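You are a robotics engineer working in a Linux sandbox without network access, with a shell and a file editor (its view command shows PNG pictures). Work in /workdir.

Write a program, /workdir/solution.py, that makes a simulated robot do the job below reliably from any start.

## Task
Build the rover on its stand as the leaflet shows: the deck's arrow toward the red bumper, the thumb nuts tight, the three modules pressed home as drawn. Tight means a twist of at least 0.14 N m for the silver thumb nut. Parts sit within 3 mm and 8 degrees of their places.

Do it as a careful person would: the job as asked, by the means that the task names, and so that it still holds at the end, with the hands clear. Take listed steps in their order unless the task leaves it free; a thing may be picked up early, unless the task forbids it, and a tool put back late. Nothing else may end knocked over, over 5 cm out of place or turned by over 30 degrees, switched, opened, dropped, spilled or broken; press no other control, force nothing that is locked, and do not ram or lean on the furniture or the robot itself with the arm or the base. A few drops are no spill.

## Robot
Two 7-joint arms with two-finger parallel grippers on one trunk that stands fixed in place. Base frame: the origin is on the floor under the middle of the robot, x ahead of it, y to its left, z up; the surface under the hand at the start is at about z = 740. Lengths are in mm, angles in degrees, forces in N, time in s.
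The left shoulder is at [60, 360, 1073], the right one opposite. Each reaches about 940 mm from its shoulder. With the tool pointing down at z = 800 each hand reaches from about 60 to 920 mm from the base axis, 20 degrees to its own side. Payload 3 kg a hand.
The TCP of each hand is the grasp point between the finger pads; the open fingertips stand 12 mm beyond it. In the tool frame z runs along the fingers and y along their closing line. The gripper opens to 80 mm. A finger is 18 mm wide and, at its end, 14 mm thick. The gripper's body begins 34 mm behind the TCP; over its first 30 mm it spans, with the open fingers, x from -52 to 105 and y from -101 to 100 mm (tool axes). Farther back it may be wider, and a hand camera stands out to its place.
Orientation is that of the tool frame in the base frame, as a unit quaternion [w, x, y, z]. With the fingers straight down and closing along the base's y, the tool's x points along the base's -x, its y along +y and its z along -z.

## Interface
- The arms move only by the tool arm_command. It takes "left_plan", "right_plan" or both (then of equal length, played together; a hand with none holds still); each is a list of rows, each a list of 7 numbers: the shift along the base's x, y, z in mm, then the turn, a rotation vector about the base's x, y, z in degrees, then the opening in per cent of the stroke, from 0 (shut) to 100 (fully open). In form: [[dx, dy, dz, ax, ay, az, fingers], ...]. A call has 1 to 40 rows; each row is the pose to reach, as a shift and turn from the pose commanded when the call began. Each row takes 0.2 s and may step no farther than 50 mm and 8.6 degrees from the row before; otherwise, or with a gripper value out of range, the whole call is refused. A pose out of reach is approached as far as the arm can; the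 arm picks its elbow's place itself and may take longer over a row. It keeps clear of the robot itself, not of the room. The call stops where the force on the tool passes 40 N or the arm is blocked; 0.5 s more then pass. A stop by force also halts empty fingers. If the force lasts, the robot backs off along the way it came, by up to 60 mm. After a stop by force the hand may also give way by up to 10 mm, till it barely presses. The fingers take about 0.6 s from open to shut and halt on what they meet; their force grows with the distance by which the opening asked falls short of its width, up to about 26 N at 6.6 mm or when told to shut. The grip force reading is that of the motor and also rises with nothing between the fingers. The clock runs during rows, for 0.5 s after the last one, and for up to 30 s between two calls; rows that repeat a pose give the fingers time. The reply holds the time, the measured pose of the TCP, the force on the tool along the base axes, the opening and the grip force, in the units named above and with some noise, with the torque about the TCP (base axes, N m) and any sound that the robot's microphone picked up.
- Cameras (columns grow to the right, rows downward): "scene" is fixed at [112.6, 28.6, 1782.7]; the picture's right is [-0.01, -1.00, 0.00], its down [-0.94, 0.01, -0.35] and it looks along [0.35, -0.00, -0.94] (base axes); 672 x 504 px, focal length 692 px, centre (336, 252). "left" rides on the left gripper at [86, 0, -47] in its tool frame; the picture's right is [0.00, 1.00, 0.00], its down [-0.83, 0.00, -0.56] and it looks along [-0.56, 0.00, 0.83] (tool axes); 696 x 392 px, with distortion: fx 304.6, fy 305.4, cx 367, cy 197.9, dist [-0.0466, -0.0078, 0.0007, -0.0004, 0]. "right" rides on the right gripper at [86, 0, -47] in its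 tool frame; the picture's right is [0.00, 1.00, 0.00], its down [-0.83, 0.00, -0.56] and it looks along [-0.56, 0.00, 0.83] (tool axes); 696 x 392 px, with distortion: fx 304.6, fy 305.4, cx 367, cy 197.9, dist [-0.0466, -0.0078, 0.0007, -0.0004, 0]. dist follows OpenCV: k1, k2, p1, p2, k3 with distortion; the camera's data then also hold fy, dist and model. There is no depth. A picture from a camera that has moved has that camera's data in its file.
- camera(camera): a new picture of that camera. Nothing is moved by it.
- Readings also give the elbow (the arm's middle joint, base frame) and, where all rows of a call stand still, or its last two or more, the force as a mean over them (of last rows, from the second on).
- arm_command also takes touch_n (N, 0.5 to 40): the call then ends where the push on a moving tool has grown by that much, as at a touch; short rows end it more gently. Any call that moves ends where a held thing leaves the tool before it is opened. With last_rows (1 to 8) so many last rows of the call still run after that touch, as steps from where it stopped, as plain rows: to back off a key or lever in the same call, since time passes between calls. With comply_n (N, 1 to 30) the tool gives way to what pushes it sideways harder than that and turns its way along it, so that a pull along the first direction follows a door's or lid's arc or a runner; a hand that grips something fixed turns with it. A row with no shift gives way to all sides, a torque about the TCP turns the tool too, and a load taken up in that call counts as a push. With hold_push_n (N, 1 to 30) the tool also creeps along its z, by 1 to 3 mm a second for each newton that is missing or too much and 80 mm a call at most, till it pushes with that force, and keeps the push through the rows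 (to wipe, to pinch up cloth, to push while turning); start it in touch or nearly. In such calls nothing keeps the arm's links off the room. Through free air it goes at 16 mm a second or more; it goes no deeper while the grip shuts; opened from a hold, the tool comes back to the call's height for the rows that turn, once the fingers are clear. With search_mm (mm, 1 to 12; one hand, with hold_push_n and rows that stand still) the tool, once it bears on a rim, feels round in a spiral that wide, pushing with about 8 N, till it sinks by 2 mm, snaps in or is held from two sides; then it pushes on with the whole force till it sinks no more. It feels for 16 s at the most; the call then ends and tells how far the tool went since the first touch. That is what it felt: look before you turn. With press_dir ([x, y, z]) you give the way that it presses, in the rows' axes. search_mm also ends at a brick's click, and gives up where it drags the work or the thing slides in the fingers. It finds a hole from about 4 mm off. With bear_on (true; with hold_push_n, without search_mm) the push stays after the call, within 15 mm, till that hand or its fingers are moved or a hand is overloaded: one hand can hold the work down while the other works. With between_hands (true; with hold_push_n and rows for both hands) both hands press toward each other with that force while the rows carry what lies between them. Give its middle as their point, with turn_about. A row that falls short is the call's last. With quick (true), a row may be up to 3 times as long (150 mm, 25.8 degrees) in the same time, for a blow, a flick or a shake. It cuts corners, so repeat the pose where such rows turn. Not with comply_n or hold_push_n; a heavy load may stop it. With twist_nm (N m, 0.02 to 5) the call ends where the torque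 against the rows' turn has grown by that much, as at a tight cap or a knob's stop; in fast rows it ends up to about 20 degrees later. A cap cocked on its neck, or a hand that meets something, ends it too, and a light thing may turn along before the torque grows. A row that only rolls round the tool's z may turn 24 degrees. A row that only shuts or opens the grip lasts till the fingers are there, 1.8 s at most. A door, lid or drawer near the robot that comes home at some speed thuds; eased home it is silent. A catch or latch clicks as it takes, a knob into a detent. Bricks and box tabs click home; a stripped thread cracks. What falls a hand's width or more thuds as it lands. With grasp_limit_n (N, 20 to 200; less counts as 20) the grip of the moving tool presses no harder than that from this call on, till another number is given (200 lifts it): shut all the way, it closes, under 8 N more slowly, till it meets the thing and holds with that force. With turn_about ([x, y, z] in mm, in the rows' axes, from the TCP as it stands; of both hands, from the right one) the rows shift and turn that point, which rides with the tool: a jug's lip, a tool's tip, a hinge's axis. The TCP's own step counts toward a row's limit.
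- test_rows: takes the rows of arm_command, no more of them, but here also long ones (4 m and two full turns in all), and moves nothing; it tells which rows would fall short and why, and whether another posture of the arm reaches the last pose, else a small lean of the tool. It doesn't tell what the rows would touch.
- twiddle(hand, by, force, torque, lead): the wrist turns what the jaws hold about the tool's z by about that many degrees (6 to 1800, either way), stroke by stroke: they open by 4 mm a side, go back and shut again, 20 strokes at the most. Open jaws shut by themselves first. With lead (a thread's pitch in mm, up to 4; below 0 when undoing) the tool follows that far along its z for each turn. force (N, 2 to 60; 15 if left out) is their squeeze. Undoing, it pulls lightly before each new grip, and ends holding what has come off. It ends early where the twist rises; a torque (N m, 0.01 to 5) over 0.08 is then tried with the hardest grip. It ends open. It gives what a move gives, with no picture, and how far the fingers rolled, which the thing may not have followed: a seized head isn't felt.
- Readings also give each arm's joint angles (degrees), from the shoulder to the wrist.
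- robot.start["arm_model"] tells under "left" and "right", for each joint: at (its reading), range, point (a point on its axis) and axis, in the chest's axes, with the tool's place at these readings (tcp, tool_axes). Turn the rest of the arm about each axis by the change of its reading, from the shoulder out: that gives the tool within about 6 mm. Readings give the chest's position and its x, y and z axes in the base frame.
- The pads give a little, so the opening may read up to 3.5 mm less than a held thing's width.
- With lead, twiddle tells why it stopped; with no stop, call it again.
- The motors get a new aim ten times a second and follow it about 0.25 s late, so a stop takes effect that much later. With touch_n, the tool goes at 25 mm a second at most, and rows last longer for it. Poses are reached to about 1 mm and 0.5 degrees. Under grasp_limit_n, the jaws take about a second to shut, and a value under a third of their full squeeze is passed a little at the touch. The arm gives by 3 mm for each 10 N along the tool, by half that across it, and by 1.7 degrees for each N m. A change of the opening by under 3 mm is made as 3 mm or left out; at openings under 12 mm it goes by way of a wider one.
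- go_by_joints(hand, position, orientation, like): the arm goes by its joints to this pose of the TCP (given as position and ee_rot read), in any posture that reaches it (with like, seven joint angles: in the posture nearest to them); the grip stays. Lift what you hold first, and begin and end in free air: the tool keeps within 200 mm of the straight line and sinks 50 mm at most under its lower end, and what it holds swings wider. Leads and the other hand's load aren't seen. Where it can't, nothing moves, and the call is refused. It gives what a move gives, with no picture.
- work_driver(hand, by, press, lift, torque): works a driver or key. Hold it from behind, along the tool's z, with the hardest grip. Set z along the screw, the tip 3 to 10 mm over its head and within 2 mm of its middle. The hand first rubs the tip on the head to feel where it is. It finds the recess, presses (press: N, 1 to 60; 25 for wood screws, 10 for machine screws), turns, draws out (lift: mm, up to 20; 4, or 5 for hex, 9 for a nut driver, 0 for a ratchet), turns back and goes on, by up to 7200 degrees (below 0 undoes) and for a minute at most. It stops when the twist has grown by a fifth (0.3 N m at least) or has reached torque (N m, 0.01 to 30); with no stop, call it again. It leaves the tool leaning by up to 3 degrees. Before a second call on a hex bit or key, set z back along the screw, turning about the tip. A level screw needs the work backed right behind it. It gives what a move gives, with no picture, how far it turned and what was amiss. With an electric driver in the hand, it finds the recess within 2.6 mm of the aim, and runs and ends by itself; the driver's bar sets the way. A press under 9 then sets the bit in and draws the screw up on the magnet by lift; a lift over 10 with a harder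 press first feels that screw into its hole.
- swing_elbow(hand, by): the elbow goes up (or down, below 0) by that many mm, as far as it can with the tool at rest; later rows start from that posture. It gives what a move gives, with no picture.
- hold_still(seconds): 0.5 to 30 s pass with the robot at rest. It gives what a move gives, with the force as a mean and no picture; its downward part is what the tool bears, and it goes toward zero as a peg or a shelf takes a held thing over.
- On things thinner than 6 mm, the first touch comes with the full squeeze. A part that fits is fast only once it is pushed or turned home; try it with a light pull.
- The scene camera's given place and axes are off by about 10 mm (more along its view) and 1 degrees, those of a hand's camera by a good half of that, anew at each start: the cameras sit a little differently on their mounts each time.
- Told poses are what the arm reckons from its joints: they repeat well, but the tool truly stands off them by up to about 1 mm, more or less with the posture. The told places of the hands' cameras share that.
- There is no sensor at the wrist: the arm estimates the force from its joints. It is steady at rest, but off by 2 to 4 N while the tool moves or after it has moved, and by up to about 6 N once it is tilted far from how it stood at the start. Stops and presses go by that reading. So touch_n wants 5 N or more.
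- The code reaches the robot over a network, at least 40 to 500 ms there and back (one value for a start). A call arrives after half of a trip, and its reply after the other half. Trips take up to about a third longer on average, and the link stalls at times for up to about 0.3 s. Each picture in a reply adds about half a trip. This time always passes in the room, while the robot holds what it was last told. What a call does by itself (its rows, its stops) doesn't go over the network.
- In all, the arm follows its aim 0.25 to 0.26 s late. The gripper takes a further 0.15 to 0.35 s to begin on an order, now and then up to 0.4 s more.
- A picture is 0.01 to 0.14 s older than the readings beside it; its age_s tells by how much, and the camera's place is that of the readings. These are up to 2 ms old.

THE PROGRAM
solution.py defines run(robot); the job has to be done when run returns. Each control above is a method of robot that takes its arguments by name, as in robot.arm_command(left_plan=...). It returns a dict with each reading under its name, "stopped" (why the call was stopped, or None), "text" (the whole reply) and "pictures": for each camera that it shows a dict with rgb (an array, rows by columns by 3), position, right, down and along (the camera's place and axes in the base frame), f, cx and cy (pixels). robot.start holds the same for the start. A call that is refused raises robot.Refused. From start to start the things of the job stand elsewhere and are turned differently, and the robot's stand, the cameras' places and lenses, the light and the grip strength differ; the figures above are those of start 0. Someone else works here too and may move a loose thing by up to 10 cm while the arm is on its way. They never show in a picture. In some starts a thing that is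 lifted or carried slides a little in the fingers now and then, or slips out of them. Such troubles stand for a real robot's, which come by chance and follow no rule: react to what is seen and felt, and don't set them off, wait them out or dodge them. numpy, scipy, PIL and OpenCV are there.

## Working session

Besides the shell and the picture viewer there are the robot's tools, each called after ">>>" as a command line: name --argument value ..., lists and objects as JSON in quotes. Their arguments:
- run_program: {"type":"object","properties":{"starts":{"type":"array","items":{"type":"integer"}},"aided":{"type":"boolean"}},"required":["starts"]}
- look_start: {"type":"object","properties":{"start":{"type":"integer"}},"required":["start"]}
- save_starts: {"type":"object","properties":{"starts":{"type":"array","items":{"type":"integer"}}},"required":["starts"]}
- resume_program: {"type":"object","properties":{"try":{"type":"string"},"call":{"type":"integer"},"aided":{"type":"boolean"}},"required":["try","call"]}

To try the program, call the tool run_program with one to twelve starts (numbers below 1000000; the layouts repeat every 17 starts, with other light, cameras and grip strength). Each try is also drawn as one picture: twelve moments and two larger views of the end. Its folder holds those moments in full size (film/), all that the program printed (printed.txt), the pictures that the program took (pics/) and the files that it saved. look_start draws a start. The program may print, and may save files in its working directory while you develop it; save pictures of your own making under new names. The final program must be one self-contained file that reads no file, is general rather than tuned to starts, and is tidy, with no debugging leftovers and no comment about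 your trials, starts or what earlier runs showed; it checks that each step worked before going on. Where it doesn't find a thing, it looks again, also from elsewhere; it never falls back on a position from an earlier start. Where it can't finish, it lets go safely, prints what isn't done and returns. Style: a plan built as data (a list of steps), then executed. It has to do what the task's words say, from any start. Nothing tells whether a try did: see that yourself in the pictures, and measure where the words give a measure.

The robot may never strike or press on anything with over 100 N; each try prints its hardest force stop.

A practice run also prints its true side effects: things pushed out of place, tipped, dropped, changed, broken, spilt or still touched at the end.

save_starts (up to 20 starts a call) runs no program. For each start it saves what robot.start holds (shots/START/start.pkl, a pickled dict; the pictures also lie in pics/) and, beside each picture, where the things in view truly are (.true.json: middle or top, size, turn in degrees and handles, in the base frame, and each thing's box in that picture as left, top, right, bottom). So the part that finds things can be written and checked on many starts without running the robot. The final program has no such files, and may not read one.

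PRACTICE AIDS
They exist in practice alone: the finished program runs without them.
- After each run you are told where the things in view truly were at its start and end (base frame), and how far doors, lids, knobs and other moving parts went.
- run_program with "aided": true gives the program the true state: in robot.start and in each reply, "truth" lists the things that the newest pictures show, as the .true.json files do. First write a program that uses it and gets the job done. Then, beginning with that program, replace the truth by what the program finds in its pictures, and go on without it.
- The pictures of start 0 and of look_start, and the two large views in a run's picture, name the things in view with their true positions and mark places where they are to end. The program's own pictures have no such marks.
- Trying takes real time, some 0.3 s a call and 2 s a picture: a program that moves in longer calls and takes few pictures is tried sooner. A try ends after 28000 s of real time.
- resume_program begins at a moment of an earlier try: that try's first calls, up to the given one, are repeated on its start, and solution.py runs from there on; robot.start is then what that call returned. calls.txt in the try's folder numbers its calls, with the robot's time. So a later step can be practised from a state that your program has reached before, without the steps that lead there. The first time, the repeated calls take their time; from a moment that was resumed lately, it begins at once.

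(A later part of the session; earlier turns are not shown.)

View /workdir/v/all1.jpg

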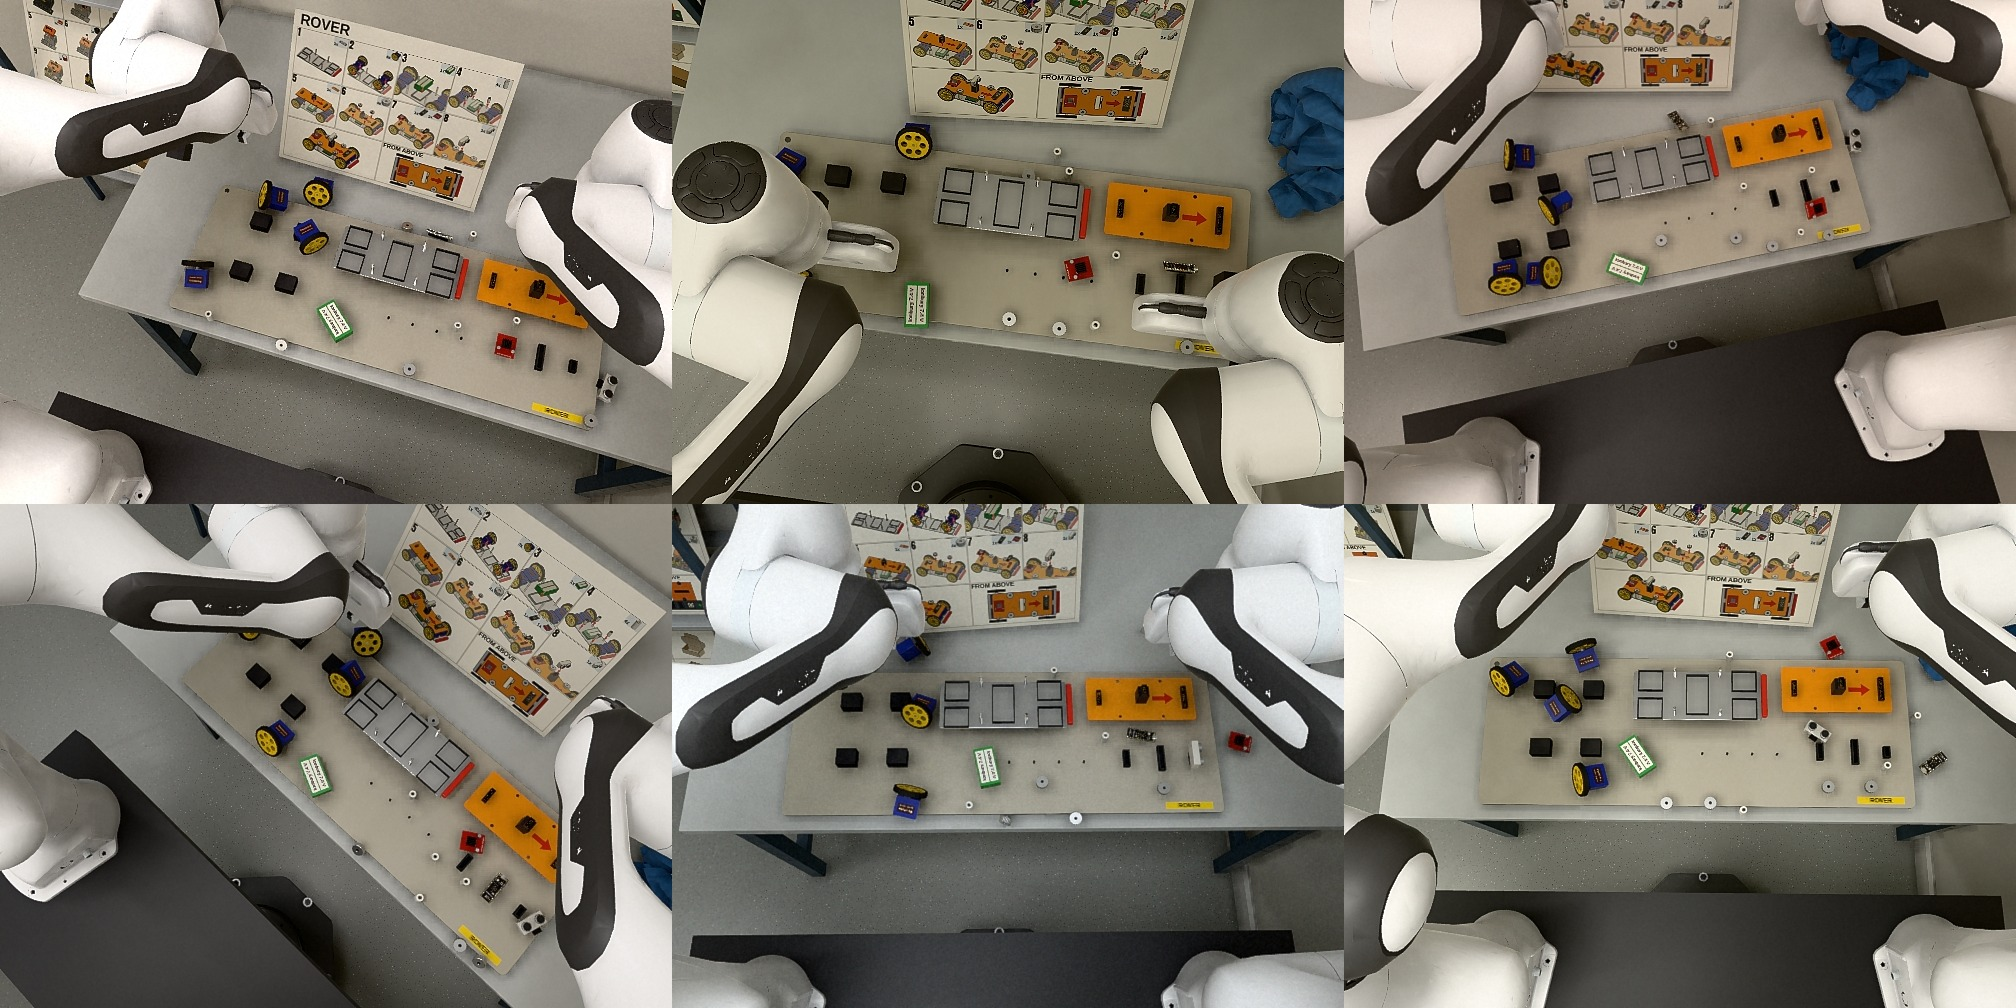

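```bash
cd /workdir && cat > dev/x_base.py <<'EOF'
import numpy as np, cv2, pickle, time, os
from scipy.spatial.transform import Rotation as Rot
DOWN=np.diag([-1.,1,-1])
def Rz(d): return Rot.from_euler('z',d,degrees=True).as_matrix()
def Ry(d): return Rot.from_euler('y',d,degrees=True).as_matrix()
def Rx(d): return Rot.from_euler('x',d,degrees=True).as_matrix()
class B:
    def __init__(s,robot):
        s.r=robot; s.last=robot.start; s.n=0; s.op={'left':100,'right':100}
    def pose(s,h):
        q=s.last[h+'_ee_rot']; return np.array(s.last[h+'_position']),Rot.from_quat([q[1],q[2],q[3],q[0]]).as_matrix()
    def move(s,h,p,R,op=None,step=45,**kw):
        p0,R0=s.pose(h); d=np.array(p,float)-p0; rv=Rot.from_matrix(R@R0.T).as_rotvec(degrees=True)
        n=int(max(1,np.ceil(np.linalg.norm(d)/step),np.ceil(np.linalg.norm(rv)/8)))
        if op is not None: s.op[h]=op
        rows=[[*(d*(i+1)/n),*(rv*(i+1)/n),s.op[h]] for i in range(n)]
        rows=[[float(x) for x in r] for r in rows]
        t=time.time()
        s.last=s.r.arm_command(**{h+'_plan':rows+[rows[-1]]},**kw)
        print('move',h,np.round(p,1),'->',s.last[h+'_position'],s.last['stopped'],s.last[h+'_joint angles'],list(s.last.get('pictures',{})),'real %.2f'%(time.time()-t))
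        return s.last
    def snap(s,h,name):
        t=time.time()
        r=s.r.camera(camera=h)
        pickle.dump({'pic':r['pictures'][h],'read':{k:v for k,v in s.last.items() if k!='pictures'},'truth':r.get('truth'),'hand':h},open(name+'.pkl','wb'))
        print('snap',name,'real %.2f'%(time.time()-t))
        return r
    def look(s,h,target,dist,yaw=0,tilt=0,name=None):
        R=Rz(yaw)@Ry(tilt)@DOWN
        cam=np.array(target)-dist*(R@np.array([-.5623,0,.8269]))
        s.move(h,cam-R@np.array([86,0,-47.]),R)
        if name: return s.snap(h,name)
EOF
cat dev/x_base.py > solution.py; cat >> solution.py <<'EOF'
def run(robot):
    b=B(robot)
    print(os.getcwd(), os.cpu_count())
    print(robot.start.get('truth'))
    r=b.move('right',[400,-450,1100],DOWN); print(r['text']); print(list(r))
    r=b.look('left',[800,-60,830],330,name='leaf_all'); print(r['text']); print(list(r))
    i=0
    for x,z in ((870,880),(810,830),(750,780)):
        for y in (50,-70,-190):
            b.look('left',[x,y,z],190,name='leaf%d'%i); i+=1
    b.look('left',[578,-70,780],220,tilt=20,name='ch0')
    b.look('left',[578,-70,780],200,tilt=-20,name='ch1')
    b.look('left',[500,240,760],220,name='wh0')
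    b.move('left',[400,350,1100],DOWN)
    b.look('right',[578,-323,780],200,tilt=20,name='dk0')
    b.look('right',[480,-260,760],180,name='mod0')
    b.look('right',[660,-330,760],190,tilt=30,name='us0')
EOF
```

```text
(no output)
```

>>> run_program --starts '[0]' --aided true

```text
start 0: the program ran to its end; ended at 42 s after 34 calls; force stops 0; side effects: none; picture: runs/003_start0/film.png
truly, at the start (base frame, mm): wheel drive middle [543.0, 297.0, 768.0], turned -74.0 degrees; wheel drive middle [450.0, 284.0, 768.0], turned -122.0 degrees; wheel drive middle [660.0, 140.0, 763.0], turned -35.0 degrees; wheel drive middle [426.0, 184.0, 768.0], turned 38.0 degrees; rover battery middle [467.0, 25.0, 757.0], turned -18.0 degrees; deck spacer middle [371.0, -132.0, 760.0], turned -82.0 degrees; deck spacer middle [627.0, -137.0, 760.0], turned -90.0 degrees; deck spacer middle [478.0, -243.0, 760.0], turned -12.0 degrees; deck spacer middle [693.0, -418.0, 752.0], turned 34.0 degrees; rover deck middle [578.0, -323.0, 781.0], turned -90.0 degrees; silver thumb nut middle [352.0, 109.0, 750.0], turned 91.0 degrees; silver thumb nut middle [405.0, -285.0, 754.0], turned -3.0 degrees; silver thumb nut middle [427.0, -137.0, 754.0], turned -80.0 degrees; silver thumb nut middle [500.0, -105.0, 754.0], turned 88.0 degrees; motor driver middle [494.0, -294.0, 757.0], turned 31.0 degrees; rover controller middle [483.0, -177.0, 754.0], turned -7.0 degrees
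truly, at the end (base frame, mm): wheel drive middle [543.0, 297.0, 768.0], turned -74.0 degrees; wheel drive middle [450.0, 284.0, 768.0], turned -122.0 degrees; wheel drive middle [660.0, 140.0, 763.0], turned -35.0 degrees; wheel drive middle [426.0, 184.0, 768.0], turned 38.0 degrees; rover battery middle [467.0, 25.0, 757.0], turned -18.0 degrees; deck spacer middle [371.0, -132.0, 760.0], turned -82.0 degrees; deck spacer middle [627.0, -137.0, 760.0], turned -90.0 degrees; deck spacer middle [478.0, -243.0, 760.0], turned -12.0 degrees; deck spacer middle [693.0, -418.0, 752.0], turned 34.0 degrees; rover deck middle [578.0, -323.0, 781.0], turned -90.0 degrees; silver thumb nut middle [352.0, 109.0, 750.0], turned 91.0 degrees; silver thumb nut middle [405.0, -285.0, 754.0], turned -3.0 degrees; silver thumb nut middle [427.0, -137.0, 754.0], turned -80.0 degrees; silver thumb nut middle [500.0, -105.0, 754.0], turned 88.0 degrees; motor driver middle [494.0, -294.0, 757.0], turned 31.0 degrees; rover controller middle [483.0, -177.0, 754.0], turned -7.0 degrees
t angles', 'right_elbow', "right joints allow a turn about the tool's z of", 'chest position', 'chest axes', 'truth', 'pictures']
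move left [ 700.4  -60.  1055.9] -> [700.2, -60.0, 1056.0] None [29.5, 46.8, 7.3, 50.7, -5.4, 82.7, 35.2] [] real 1.22
snap leaf_all real 0.71
taken
['stopped', 'text', 'taken', 'truth', 'pictures']
move left [849.2  50.  990.1] -> [748.1, -22.9, 1033.8] None [27.4, 61.3, 5.8, 27.9, -5.0, 90.8, 30.1] [] real 0.83
snap leaf0 real 0.66
move left [849.2 -70.  990.1] -> [748.2, -22.8, 1033.7] None [27.4, 61.3, 5.7, 28.0, -5.1, 90.8, 30.1] [] real 0.64
snap leaf1 real 0.62
move left [ 849.2 -190.   990.1] -> [748.6, -22.8, 1032.2] None [27.4, 61.3, 5.7, 28.2, -5.1, 90.7, 30.2] [] real 0.71
snap leaf2 real 0.62
move left [789.2  50.  940.1] -> [789.5, 50.5, 940.2] None [23.0, 58.4, 0.1, 46.8, -0.1, 74.8, 23.1] [] real 0.96
snap leaf3 real 0.65
move left [789.2 -70.  940.1] -> [787.6, 19.1, 939.5] None [24.9, 70.2, 0.8, 25.5, -0.8, 84.3, 25.3] [] real 0.85
snap leaf4 real 0.59
move left [ 789.2 -190.   940.1] -> [786.7, 17.0, 940.1] None [25.1, 70.0, 0.8, 25.8, -0.8, 84.2, 25.5] [] real 0.61
snap leaf5 real 0.59
move left [729.2  50.  890.1] -> [729.0, 49.8, 890.6] None [24.0, 45.1, 1.2, 77.9, -1.0, 56.9, 25.5] [] real 1.13
snap leaf6 real 0.71
move left [729.2 -70.  890.1] -> [729.6, -70.1, 888.5] None [31.8, 62.5, 1.9, 47.0, -1.9, 70.6, 33.4] [] real 0.99
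snap leaf7 real 0.69
move left [ 729.2 -190.   890.1] -> [728.9, -92.4, 890.2] None [33.4, 73.2, 2.4, 27.2, -2.4, 79.4, 34.6] [] real 0.79
snap leaf8 real 0.71
move left [588.7 -70.  919.7] -> [588.4, -69.7, 919.9] None [30.6, 42.9, 7.4, 75.7, 7.2, 77.5, 34.0] [] real 1.13
snap ch0 real 0.79
move left [512.6 -70.  882.2] -> [512.4, -70.5, 881.5] None [53.4, 24.3, -9.3, 120.2, -26.0, 24.0, 68.0] [] real 1.22
snap ch1 real 0.76
move left [462.3 240.  894.9] -> [462.3, 240.5, 895.0] None [26.3, -2.7, -9.9, 152.5, -1.0, 30.2, 17.4] [] real 1.29
snap wh0 real 0.76
move left [ 400  350 1100] -> [400.3, 350.2, 1100.6] None [18.4, -40.4, -14.4, 150.2, -10.0, 69.6, 10.9] [] real 1.20
move right [ 593.6 -323.   900.3] -> [594.1, -323.3, 900.1] None [4.5, 21.6, -1.1, 113.2, 2.0, 65.2, 2.3] [] real 1.33
snap dk0 real 0.74
move right [ 464.8 -260.   861.8] -> [464.6, -259.6, 862.2] None [11.1, 2.4, 2.8, 153.3, -0.7, 24.3, 14.8] [] real 1.05
snap mod0 real 0.66
move right [ 697.  -330.   865.8] -> [696.7, -330.8, 865.3] None [2.7, 49.4, -0.7, 71.7, 1.6, 89.1, 1.1] [] real 1.30
snap us0 real 0.72
```

```bash
cd /workdir && ls runs/003_start0 runs/003_start0/* | head -80; cut -c1-400 runs/003_start0/printed.txt | head -32; head runs/003_start0/calls.txt | cut -c1-200; free -g
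```

```text
runs/003_start0/calls.txt
runs/003_start0/ch0.pkl
runs/003_start0/ch1.pkl
runs/003_start0/dk0.pkl
runs/003_start0/film.png
runs/003_start0/leaf0.pkl
runs/003_start0/leaf1.pkl
runs/003_start0/leaf2.pkl
runs/003_start0/leaf3.pkl
runs/003_start0/leaf4.pkl
runs/003_start0/leaf5.pkl
runs/003_start0/leaf6.pkl
runs/003_start0/leaf7.pkl
runs/003_start0/leaf8.pkl
runs/003_start0/leaf_all.pkl
runs/003_start0/mod0.pkl
runs/003_start0/printed.txt
runs/003_start0/solution.py
runs/003_start0/us0.pkl
runs/003_start0/wh0.pkl

runs/003_start0:
calls.txt
ch0.pkl
ch1.pkl
dk0.pkl
film
film.png
leaf0.pkl
leaf1.pkl
leaf2.pkl
leaf3.pkl
leaf4.pkl
leaf5.pkl
leaf6.pkl
leaf7.pkl
leaf8.pkl
leaf_all.pkl
mod0.pkl
pics
printed.txt
solution.py
us0.pkl
wh0.pkl

runs/003_start0/film:
00_0s.png
01_6s.png
02_6s.png
03_12s.png
04_18s.png
05_25s.png
06_25s.png
07_31s.png
08_36s.png
09_41s.png
10_41s.png
11_42s.png

runs/003_start0/pics:
000_left.json
000_left.png
000_right.json
000_right.png
000_scene.json
000_scene.png
003_left.json
003_left.png
006_left.json
006_left.png
008_left.json
008_left.png
010_left.json
010_left.png
013_left.json
013_left.png
015_left.json
015_left.png
017_left.json
017_left.png
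/workdir/runs/003_start0 2
[{'name': 'wheel drive', 'centre': [543.0, 297.0, 768.0], 'size': [60.0, 50.0, 60.0], 'yaw': -74.0, 'tilt': 26, 'foot_top_z': [731.0, 806.0]}, {'name': 'wheel drive', 'centre': [450.0, 284.0, 768.0], 'size': [60.0, 50.0, 60.0], 'yaw': -122.0, 'tilt': 26, 'foot_top_z': [731.0, 806.0]}, {'name': 'wheel drive', 'centre': [660.0, 140.0, 763.0], 'size': [60.0, 50.0, 60.0], 'yaw': -35.0, 'tilt': 36, 'fo
move right [ 400 -450 1100] -> [399.8, -450.4, 1100.1] None [-4.1, -37.3, -9.4, 148.9, -6.1, 68.2, -9.5] [] real 0.99
time_s: 1.7
left_position: [607.3, 133.6, 1064.8]
left_ee_rot: [0.0, 0.0, 1.0, 0.0]
left_wrist_force: [-0.4, 0.0, -0.2]
left_wrist_torque: [-0.05, -0.03, -0.08]
left_opening: 79.9
left_finger_force: 0.1
left_joint angles: [17.9, 7.9, 4.8, 109.4, -0.8, 62.7, 23.0]
left_elbow: [177.1, 314.9, 1374.9]
right_position: [399.8, -450.4, 1100.1]
right_ee_rot: [0.0, -0.001, 1.0, 0.0]
right_wrist_force: [-0.5, -0.2, -0.3]
right_wrist_torque: [-0.12, -0.12, -0.18]
right_opening: 79.9
right_finger_force: 0.2
right_joint angles: [-4.1, -37.3, -9.4, 148.9, -6.1, 68.2, -9.5]
right_elbow: [-68.0, -363.9, 1373.8]
right joints allow a turn about the tool's z of: [190.0, -250.0]
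chest position: [0.0, -0.1, 1073.0]
chest axes: [[1.0, -0.0001, 0.0], [0.0001, 1.0, 0.0], [0.0, 0.0, 1.0]]
['stopped', 'text', 'time_s', 'left_position', 'left_ee_rot', 'left_wrist_force', 'left_wrist_torque', 'left_opening', 'left_finger_force', 'left_joint angles', 'left_elbow', 'right_position', 'right_ee_rot', 'right_wrist_force', 'right_wrist_torque', 'right_opening', 'right_finger_force', 'right_joint angles', 'right_elbow', "right joints allow a turn about the tool's z of", 'chest position', 'ch
move left [ 700.4  -60.  1055.9] -> [700.2, -60.0, 1056.0] None [29.5, 46.8, 7.3, 50.7, -5.4, 82.7, 35.2] [] real 1.22
snap leaf_all real 0.71
taken
['stopped', 'text', 'taken', 'truth', 'pictures']
move left [849.2  50.  990.1] -> [748.1, -22.9, 1033.8] None [27.4, 61.3, 5.8, 27.9, -5.0, 90.8, 30.1] [] real 0.83
snap leaf0 real 0.66
move left [849.2 -70.  990.1] -> [748.2, -22.8, 1033.7] None [27.4, 61.3, 5.7, 28.0, -5.1, 90.8, 30.1] [] real 0.64
snap leaf1 real 0.62
1 1.7 s arm_command
2 4.0 s arm_command
3 4.5 s camera
4 6.0 s arm_command
5 6.3 s camera
6 7.6 s arm_command
7 8.1 s camera
8 9.4 s arm_command
9 9.8 s camera
10 11.8 s arm_command
               total        used        free      shared  buff/cache   available
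Mem:               3           0           3           0           0           3
Swap:              0           0           0
```

```bash
cd /workdir && cat > dev/show.py <<'EOF'
import sys,pickle,cv2,numpy as np
# usage: show.py out scale cols rot files...
out,scale,cols,rot=sys.argv[1],float(sys.argv[2]),int(sys.argv[3]),int(sys.argv[4])
ims=[]
for f in sys.argv[5:]:
    crop=None
    if ':' in f: f,c=f.split(':'); crop=[int(x) for x in c.split(',')]
    im=pickle.load(open(f,'rb'))['pic']['rgb'][...,::-1].copy() if f.endswith('pkl') else cv2.imread(f)
    if crop: im=im[crop[1]:crop[3],crop[0]:crop[2]]
    if rot: im=im[::-1,::-1]
    im=cv2.resize(im,None,fx=scale,fy=scale,interpolation=cv2.INTER_CUBIC if scale>1 else cv2.INTER_AREA)
    cv2.putText(im,f.split('/')[-1][:-4],(4,14),0,.5,(255,255,0),1)
    ims.append(im)
h=max(i.shape[0] for i in ims); w=max(i.shape[1] for i in ims)
W=np.zeros((h*((len(ims)+cols-1)//cols),w*cols,3),np.uint8)
for k,i in enumerate(ims): W[h*(k//cols):h*(k//cols)+i.shape[0],w*(k%cols):w*(k%cols)+i.shape[1]]=i
cv2.imwrite('/workdir/v/'+out+'.jpg',W,[1,93])
EOF
R=runs/003_start0; python3 dev/show.py a 2.5 1 1 $R/leaf3.pkl $R/leaf7.pkl; python3 dev/show.py b 1.4 2 0 $R/ch0.pkl $R/ch1.pkl $R/wh0.pkl $R/dk0.pkl $R/mod0.pkl $R/us0.pkl
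```

```text
(no output)
```

View /workdir/v/a.jpg

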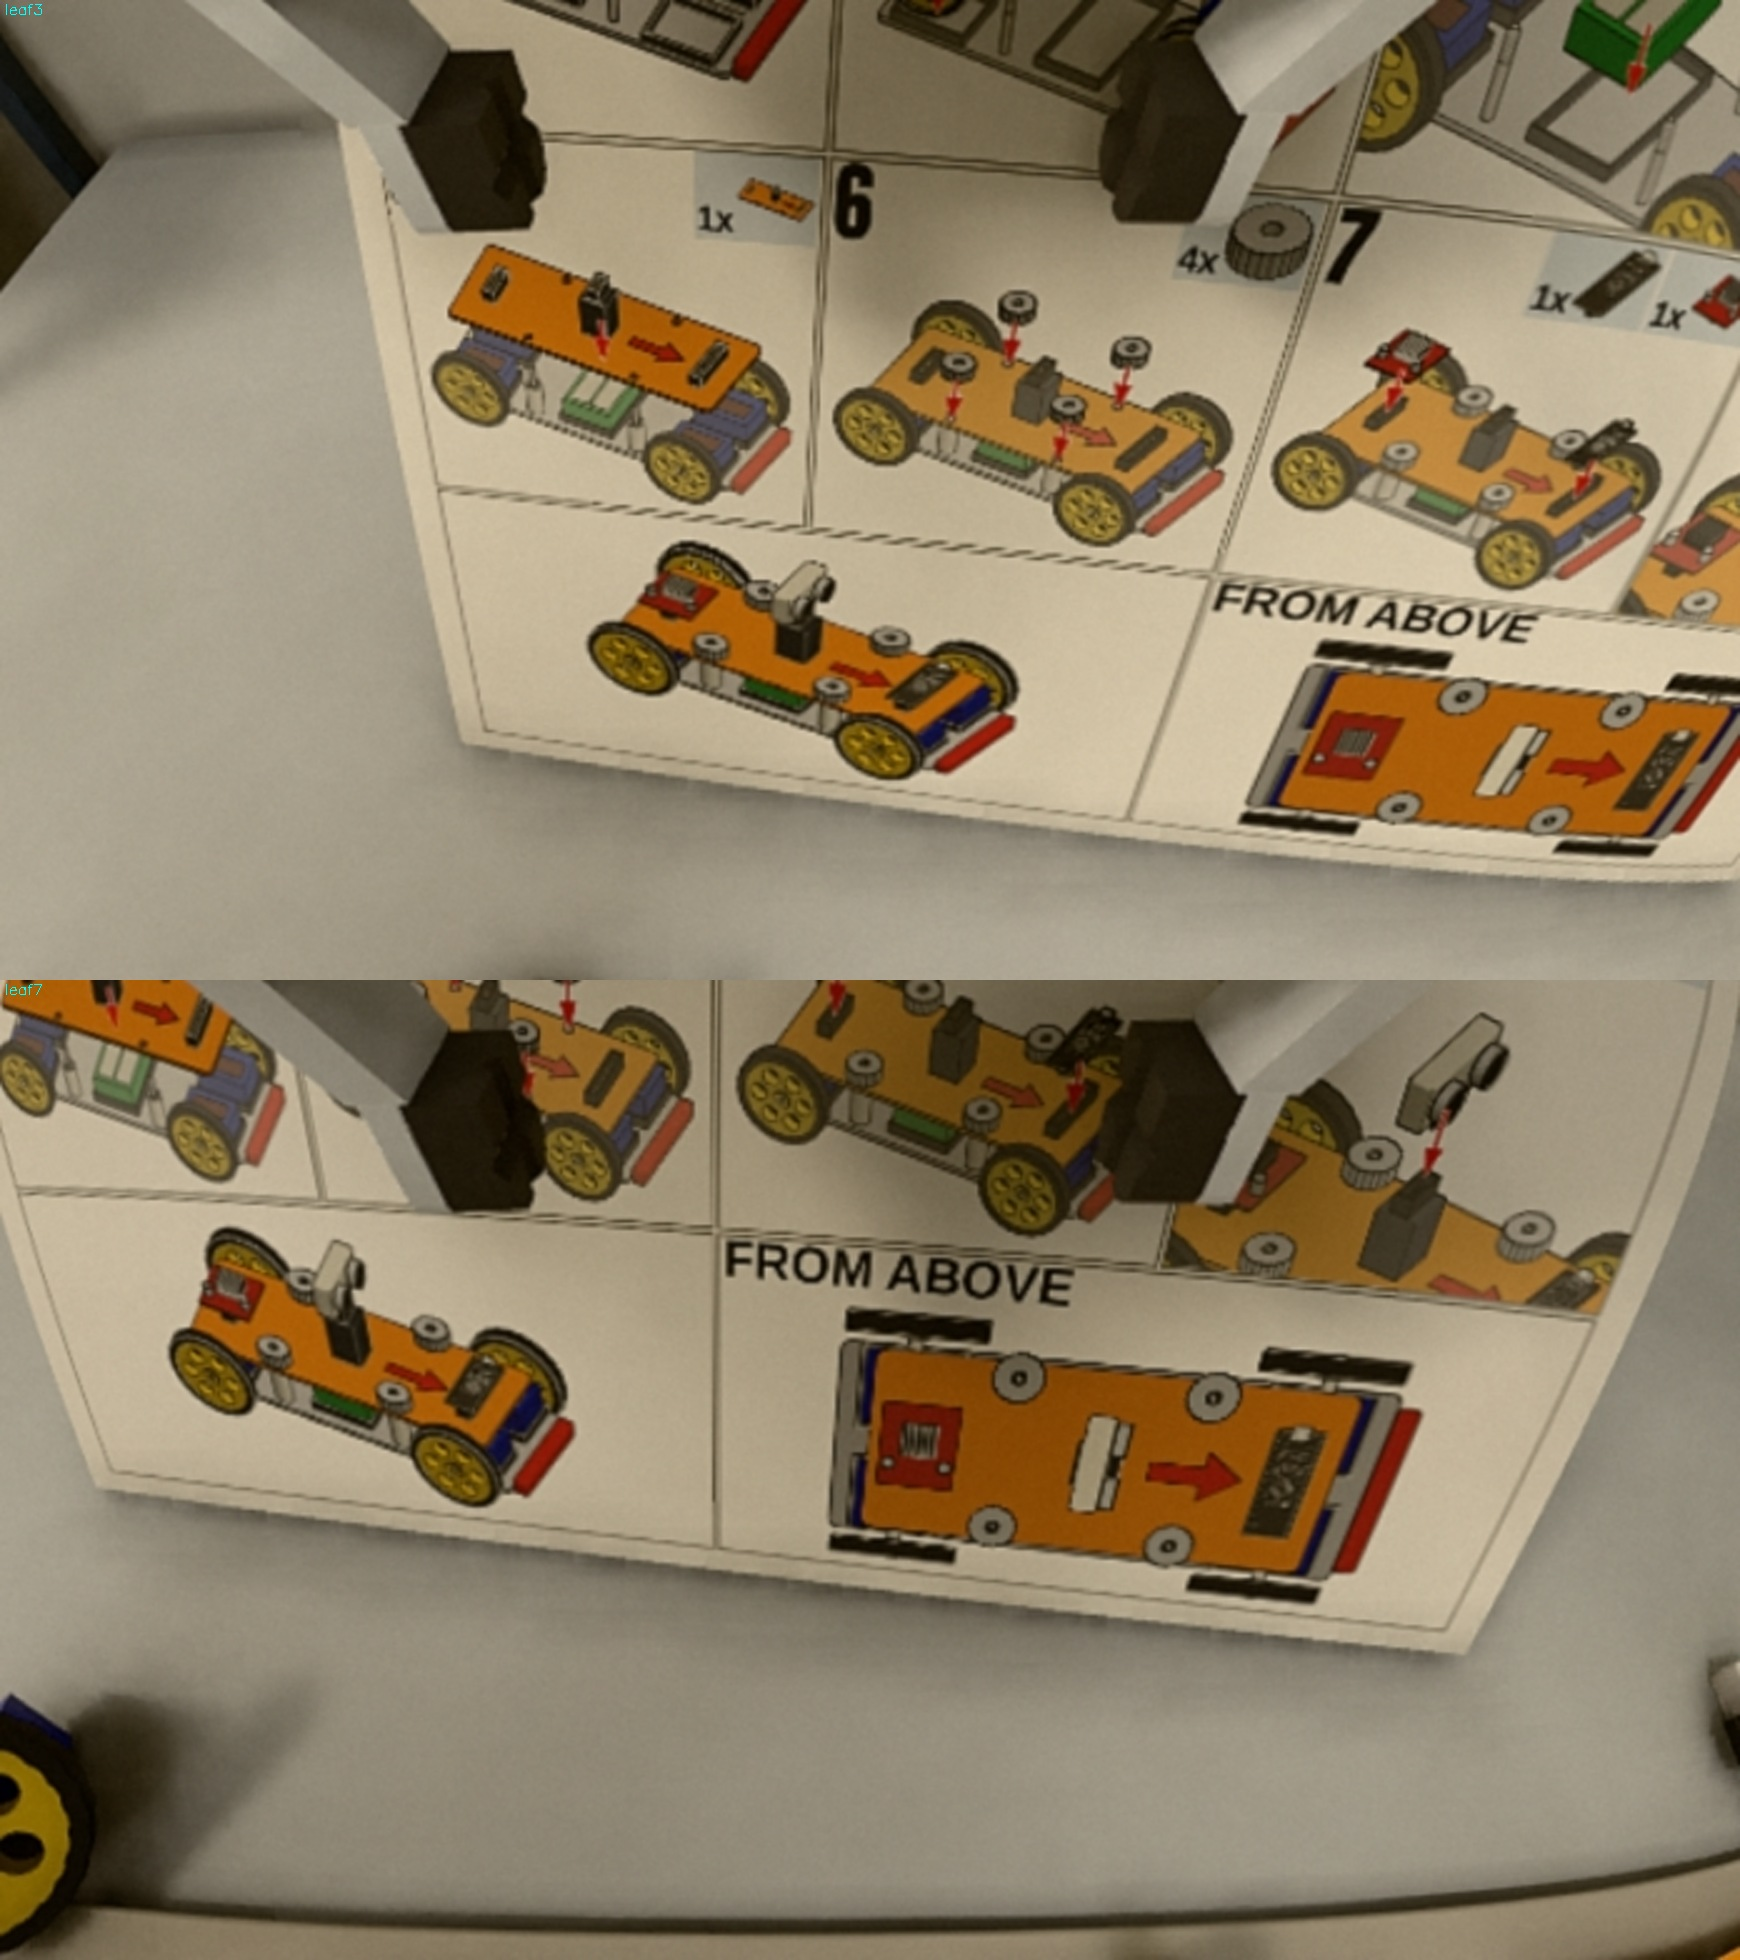

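View /workdir/v/b.jpg

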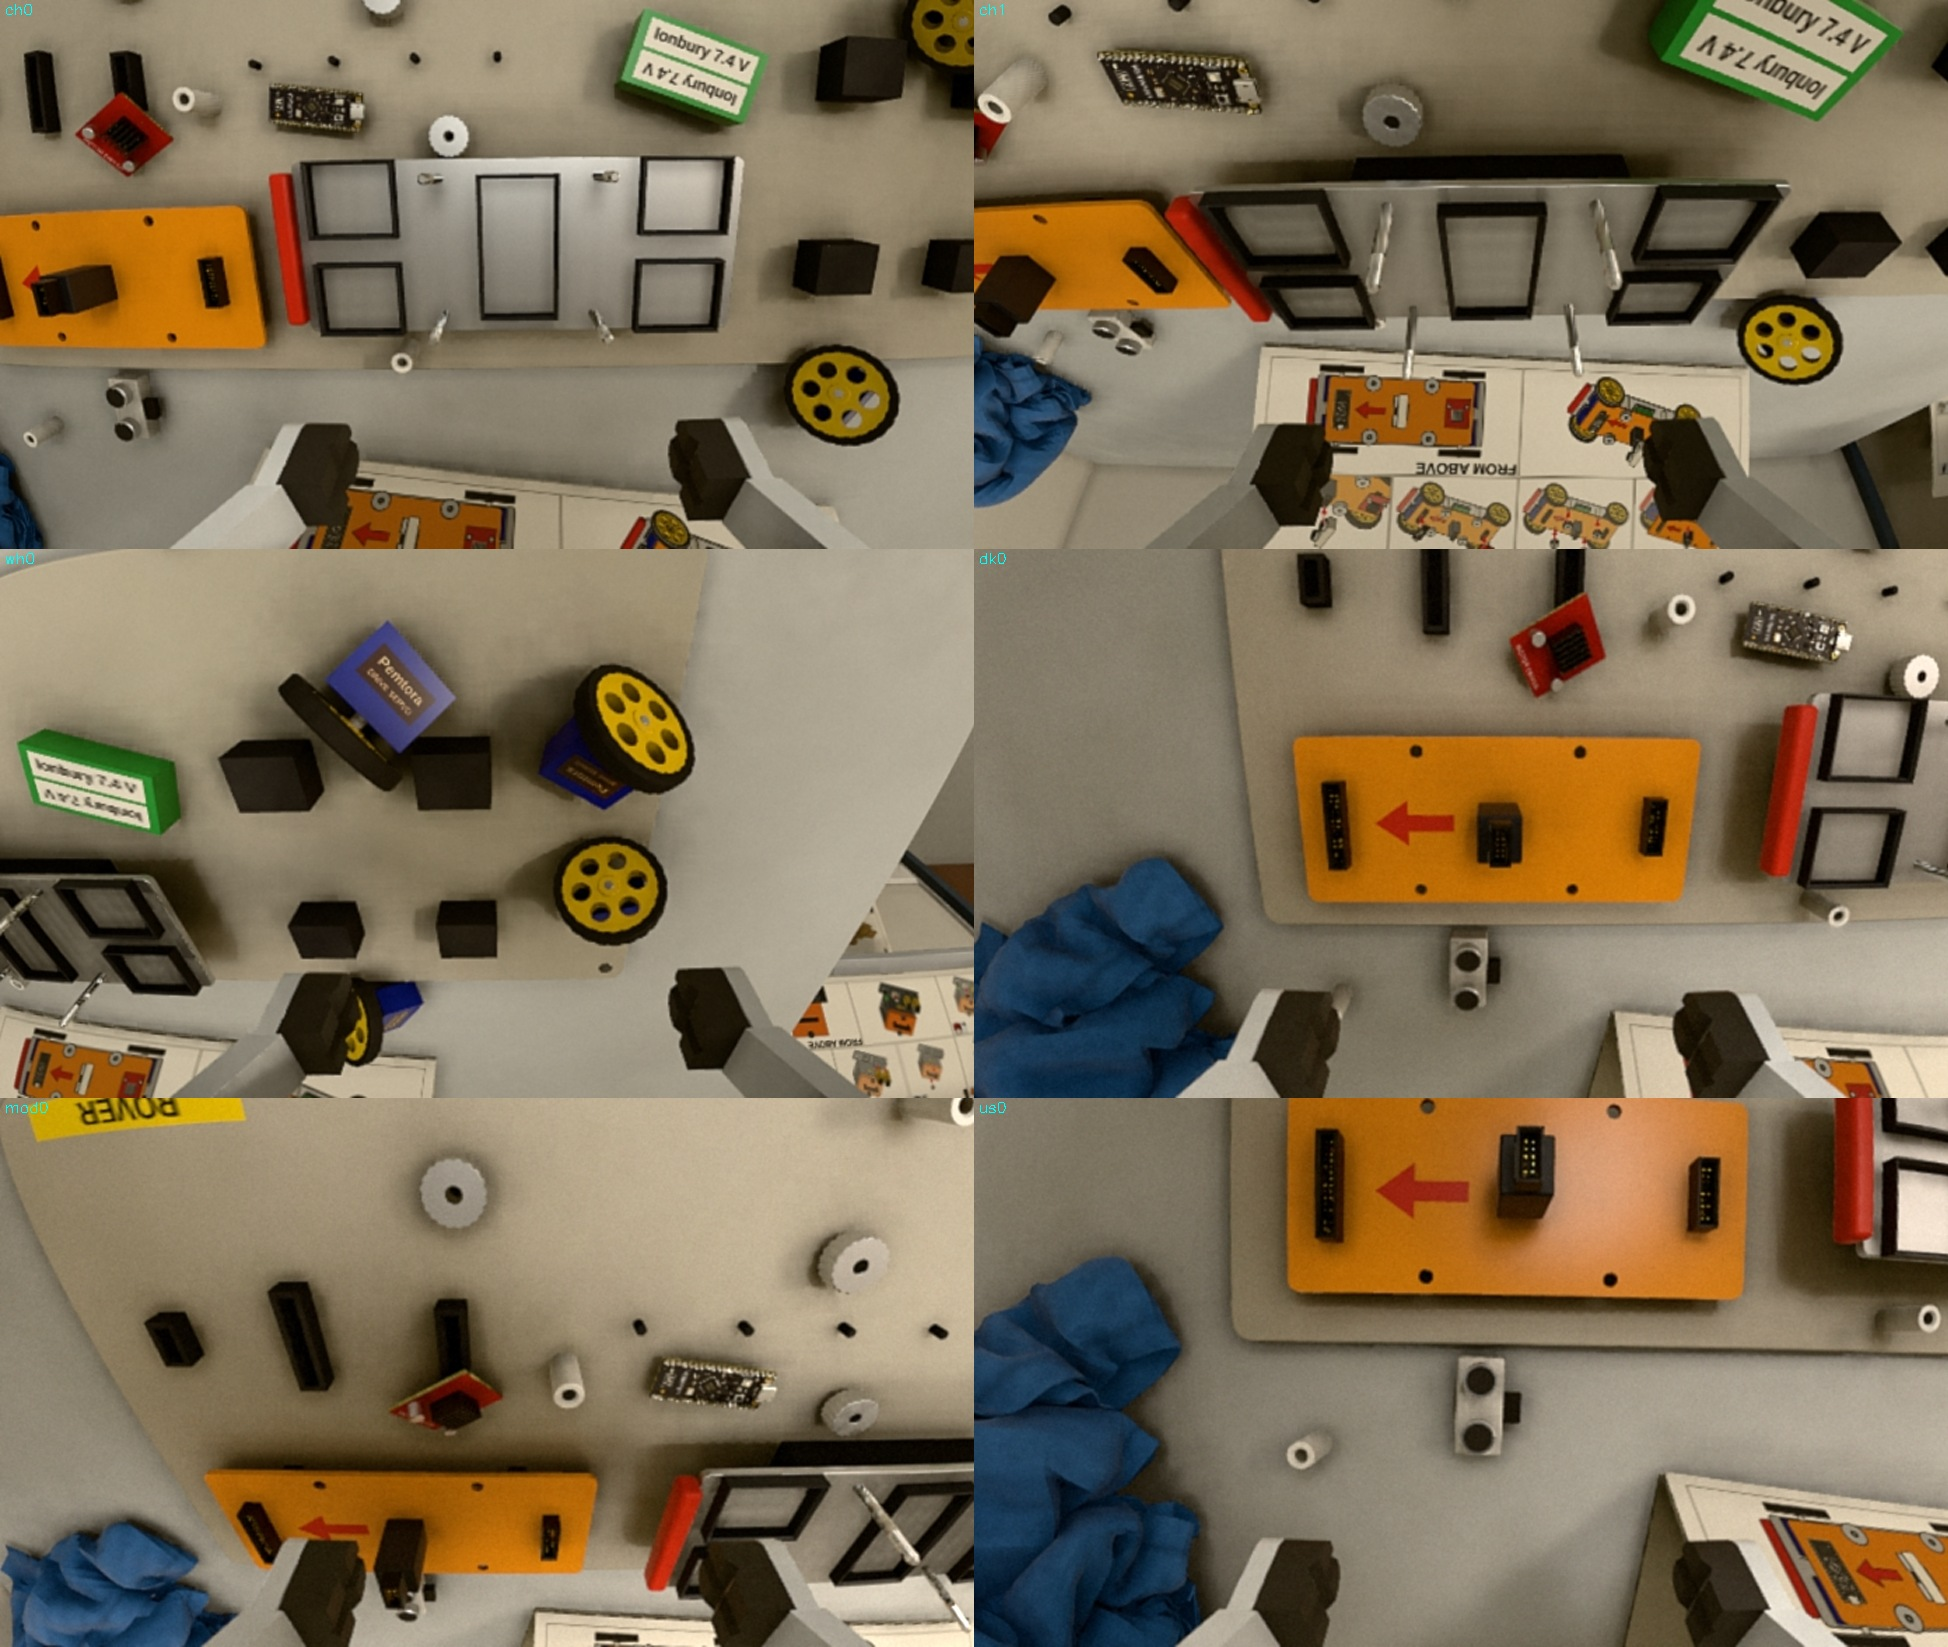

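```bash
cd /workdir && R=runs/003_start0; python3 dev/show.py a 3.2 1 1 $R/leaf0.pkl:130,130,560,340
```

```text
(no output)
```

View /workdir/v/a.jpg

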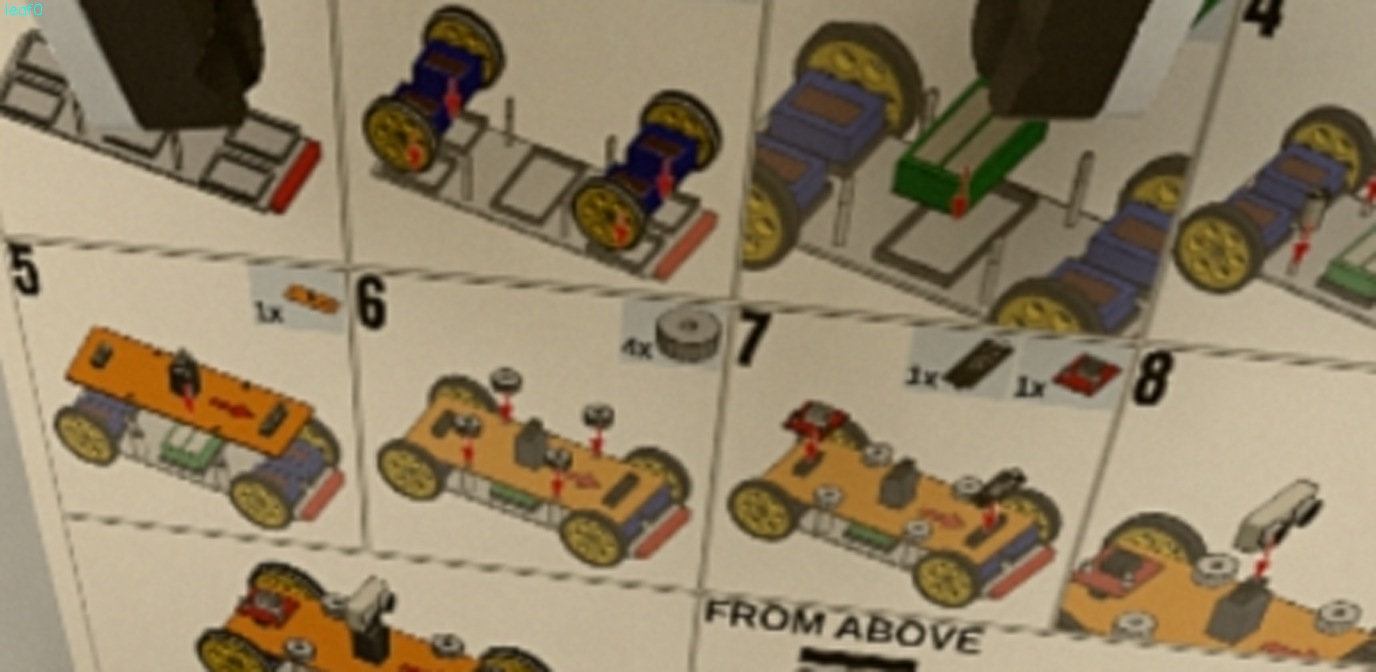

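View /workdir/runs/003_start0/film.png

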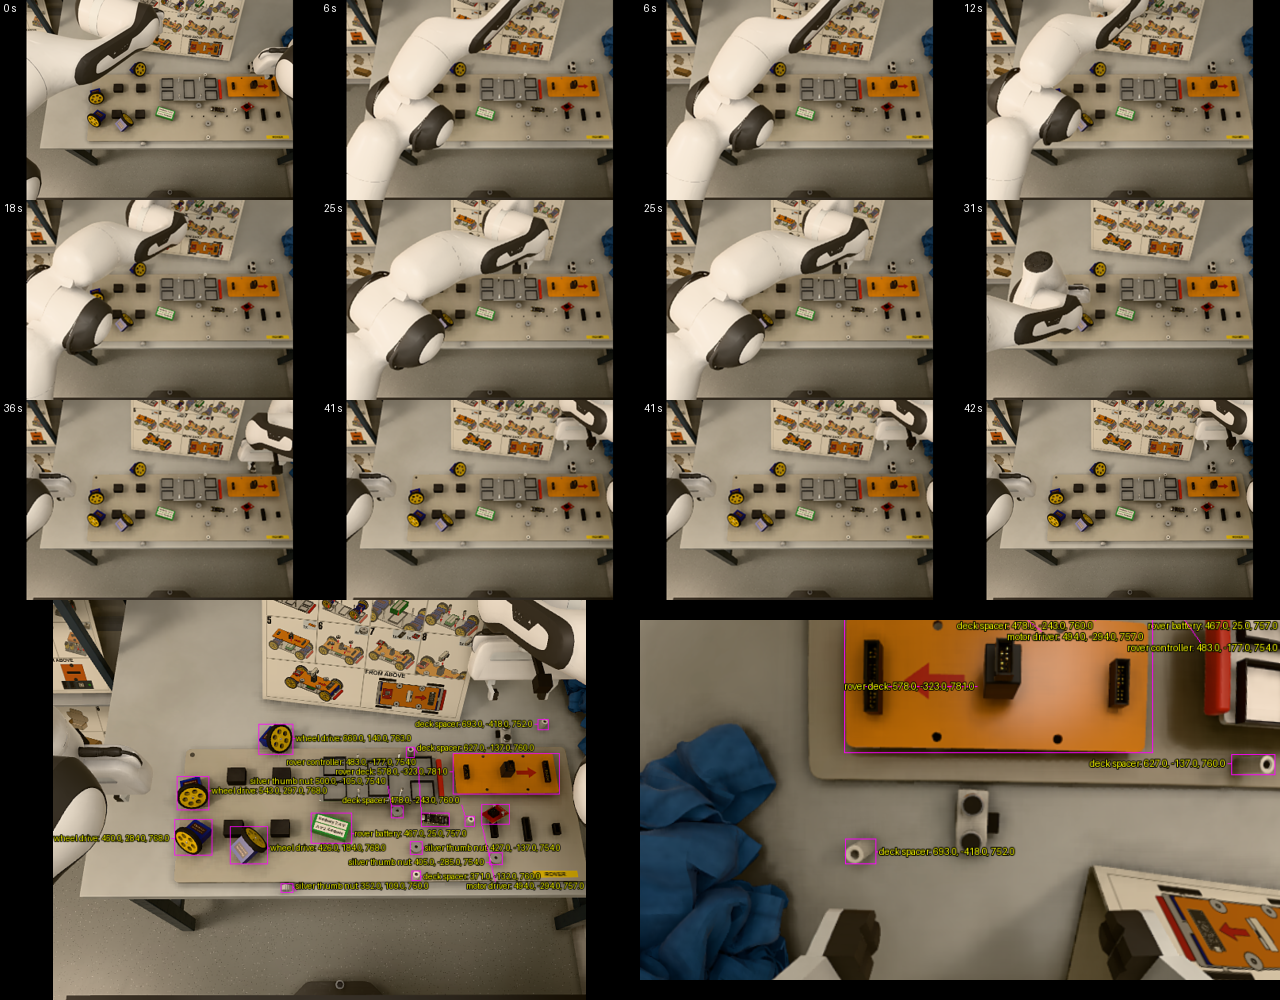

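```bash
cd /workdir
cat dev/x_base.py > solution.py; cat >> solution.py <<'EOF'
def run(robot):
    b=B(robot)
    b.move('right',[400,-450,1100],DOWN)
    k=0
    def L(h,t,d,yaw,tilt):
        nonlocal k
        b.look(h,t,d,yaw,tilt,name='%s%02d'%(h[0],k)); k+=1
    for yaw,tilt,d in [(0,20,280),(50,0,240),(80,10,200),(0,0,170),(-50,0,200),(-90,10,220),(-130,0,200),(-180,0,230),(-200,10,200),(-90,-15,200),(0,34,180)]:
        L('left',[570,-70,780],d,yaw,tilt)
    for yaw,tilt in [(0,0),(70,0),(-70,0),(-140,0),(-60,25)]:
        L('left',[440,200,770],165,yaw,tilt)
    for yaw,tilt in [(0,10),(70,10),(-80,0),(-160,0)]:
        L('left',[540,240,770],200,yaw,tilt)
    for yaw,tilt in [(-100,10),(0,20)]:
        L('left',[400,80,750],165,yaw,tilt)
    b.move('left',[400,350,1100],DOWN)
    for yaw,tilt,d in [(0,20,280),(-60,0,240),(-90,10,200),(0,0,170),(50,0,200),(90,10,220),(130,0,200),(180,0,230),(90,-15,200),(0,34,160)]:
        L('right',[578,-310,775],d,yaw,tilt)
    for yaw,tilt in [(0,10),(-70,0),(0,34),(70,0),(140,0),(190,0),(100,-20)]:
        L('right',[480,-240,755],140 if tilt>=0 else 190,yaw,tilt)
    for yaw,tilt in [(90,0),(0,20),(-90,0)]:
        L('right',[665,-310,750],150,yaw,tilt)
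    for yaw,tilt in [(0,10),(70,0)]:
        L('right',[560,-130,790],140,yaw,tilt)
    b.move('right',[450,-150,1000],DOWN)
    b.look('left',[450,-150,1040],270,-90,-50,name='g0')
    for i,yaw in enumerate([-45,-90,45,90,135,180]):
        b.move('right',[450,-150,1000],Rz(yaw)@DOWN); b.snap('left','g%d'%(i+1))
    b.move('right',[450,-150,1000],Rz(90)@DOWN,op=25); b.move('right',[450,-150,1000],Rz(90)@DOWN)
    b.look('left',[450,-150,1000],190,-90,-65,name='g7'); b.snap('right','s25')
    for i,yaw in enumerate([45,0]):
        b.move('right',[450,-150,1000],Rz(yaw)@DOWN); b.snap('left','g%d'%(i+8))
    b.move('right',[450,-150,1000],DOWN,op=0); b.move('right',[450,-150,1000],DOWN); b.snap('right','s0'); print(b.last['text'])
EOF
```

```text
(no output)
```

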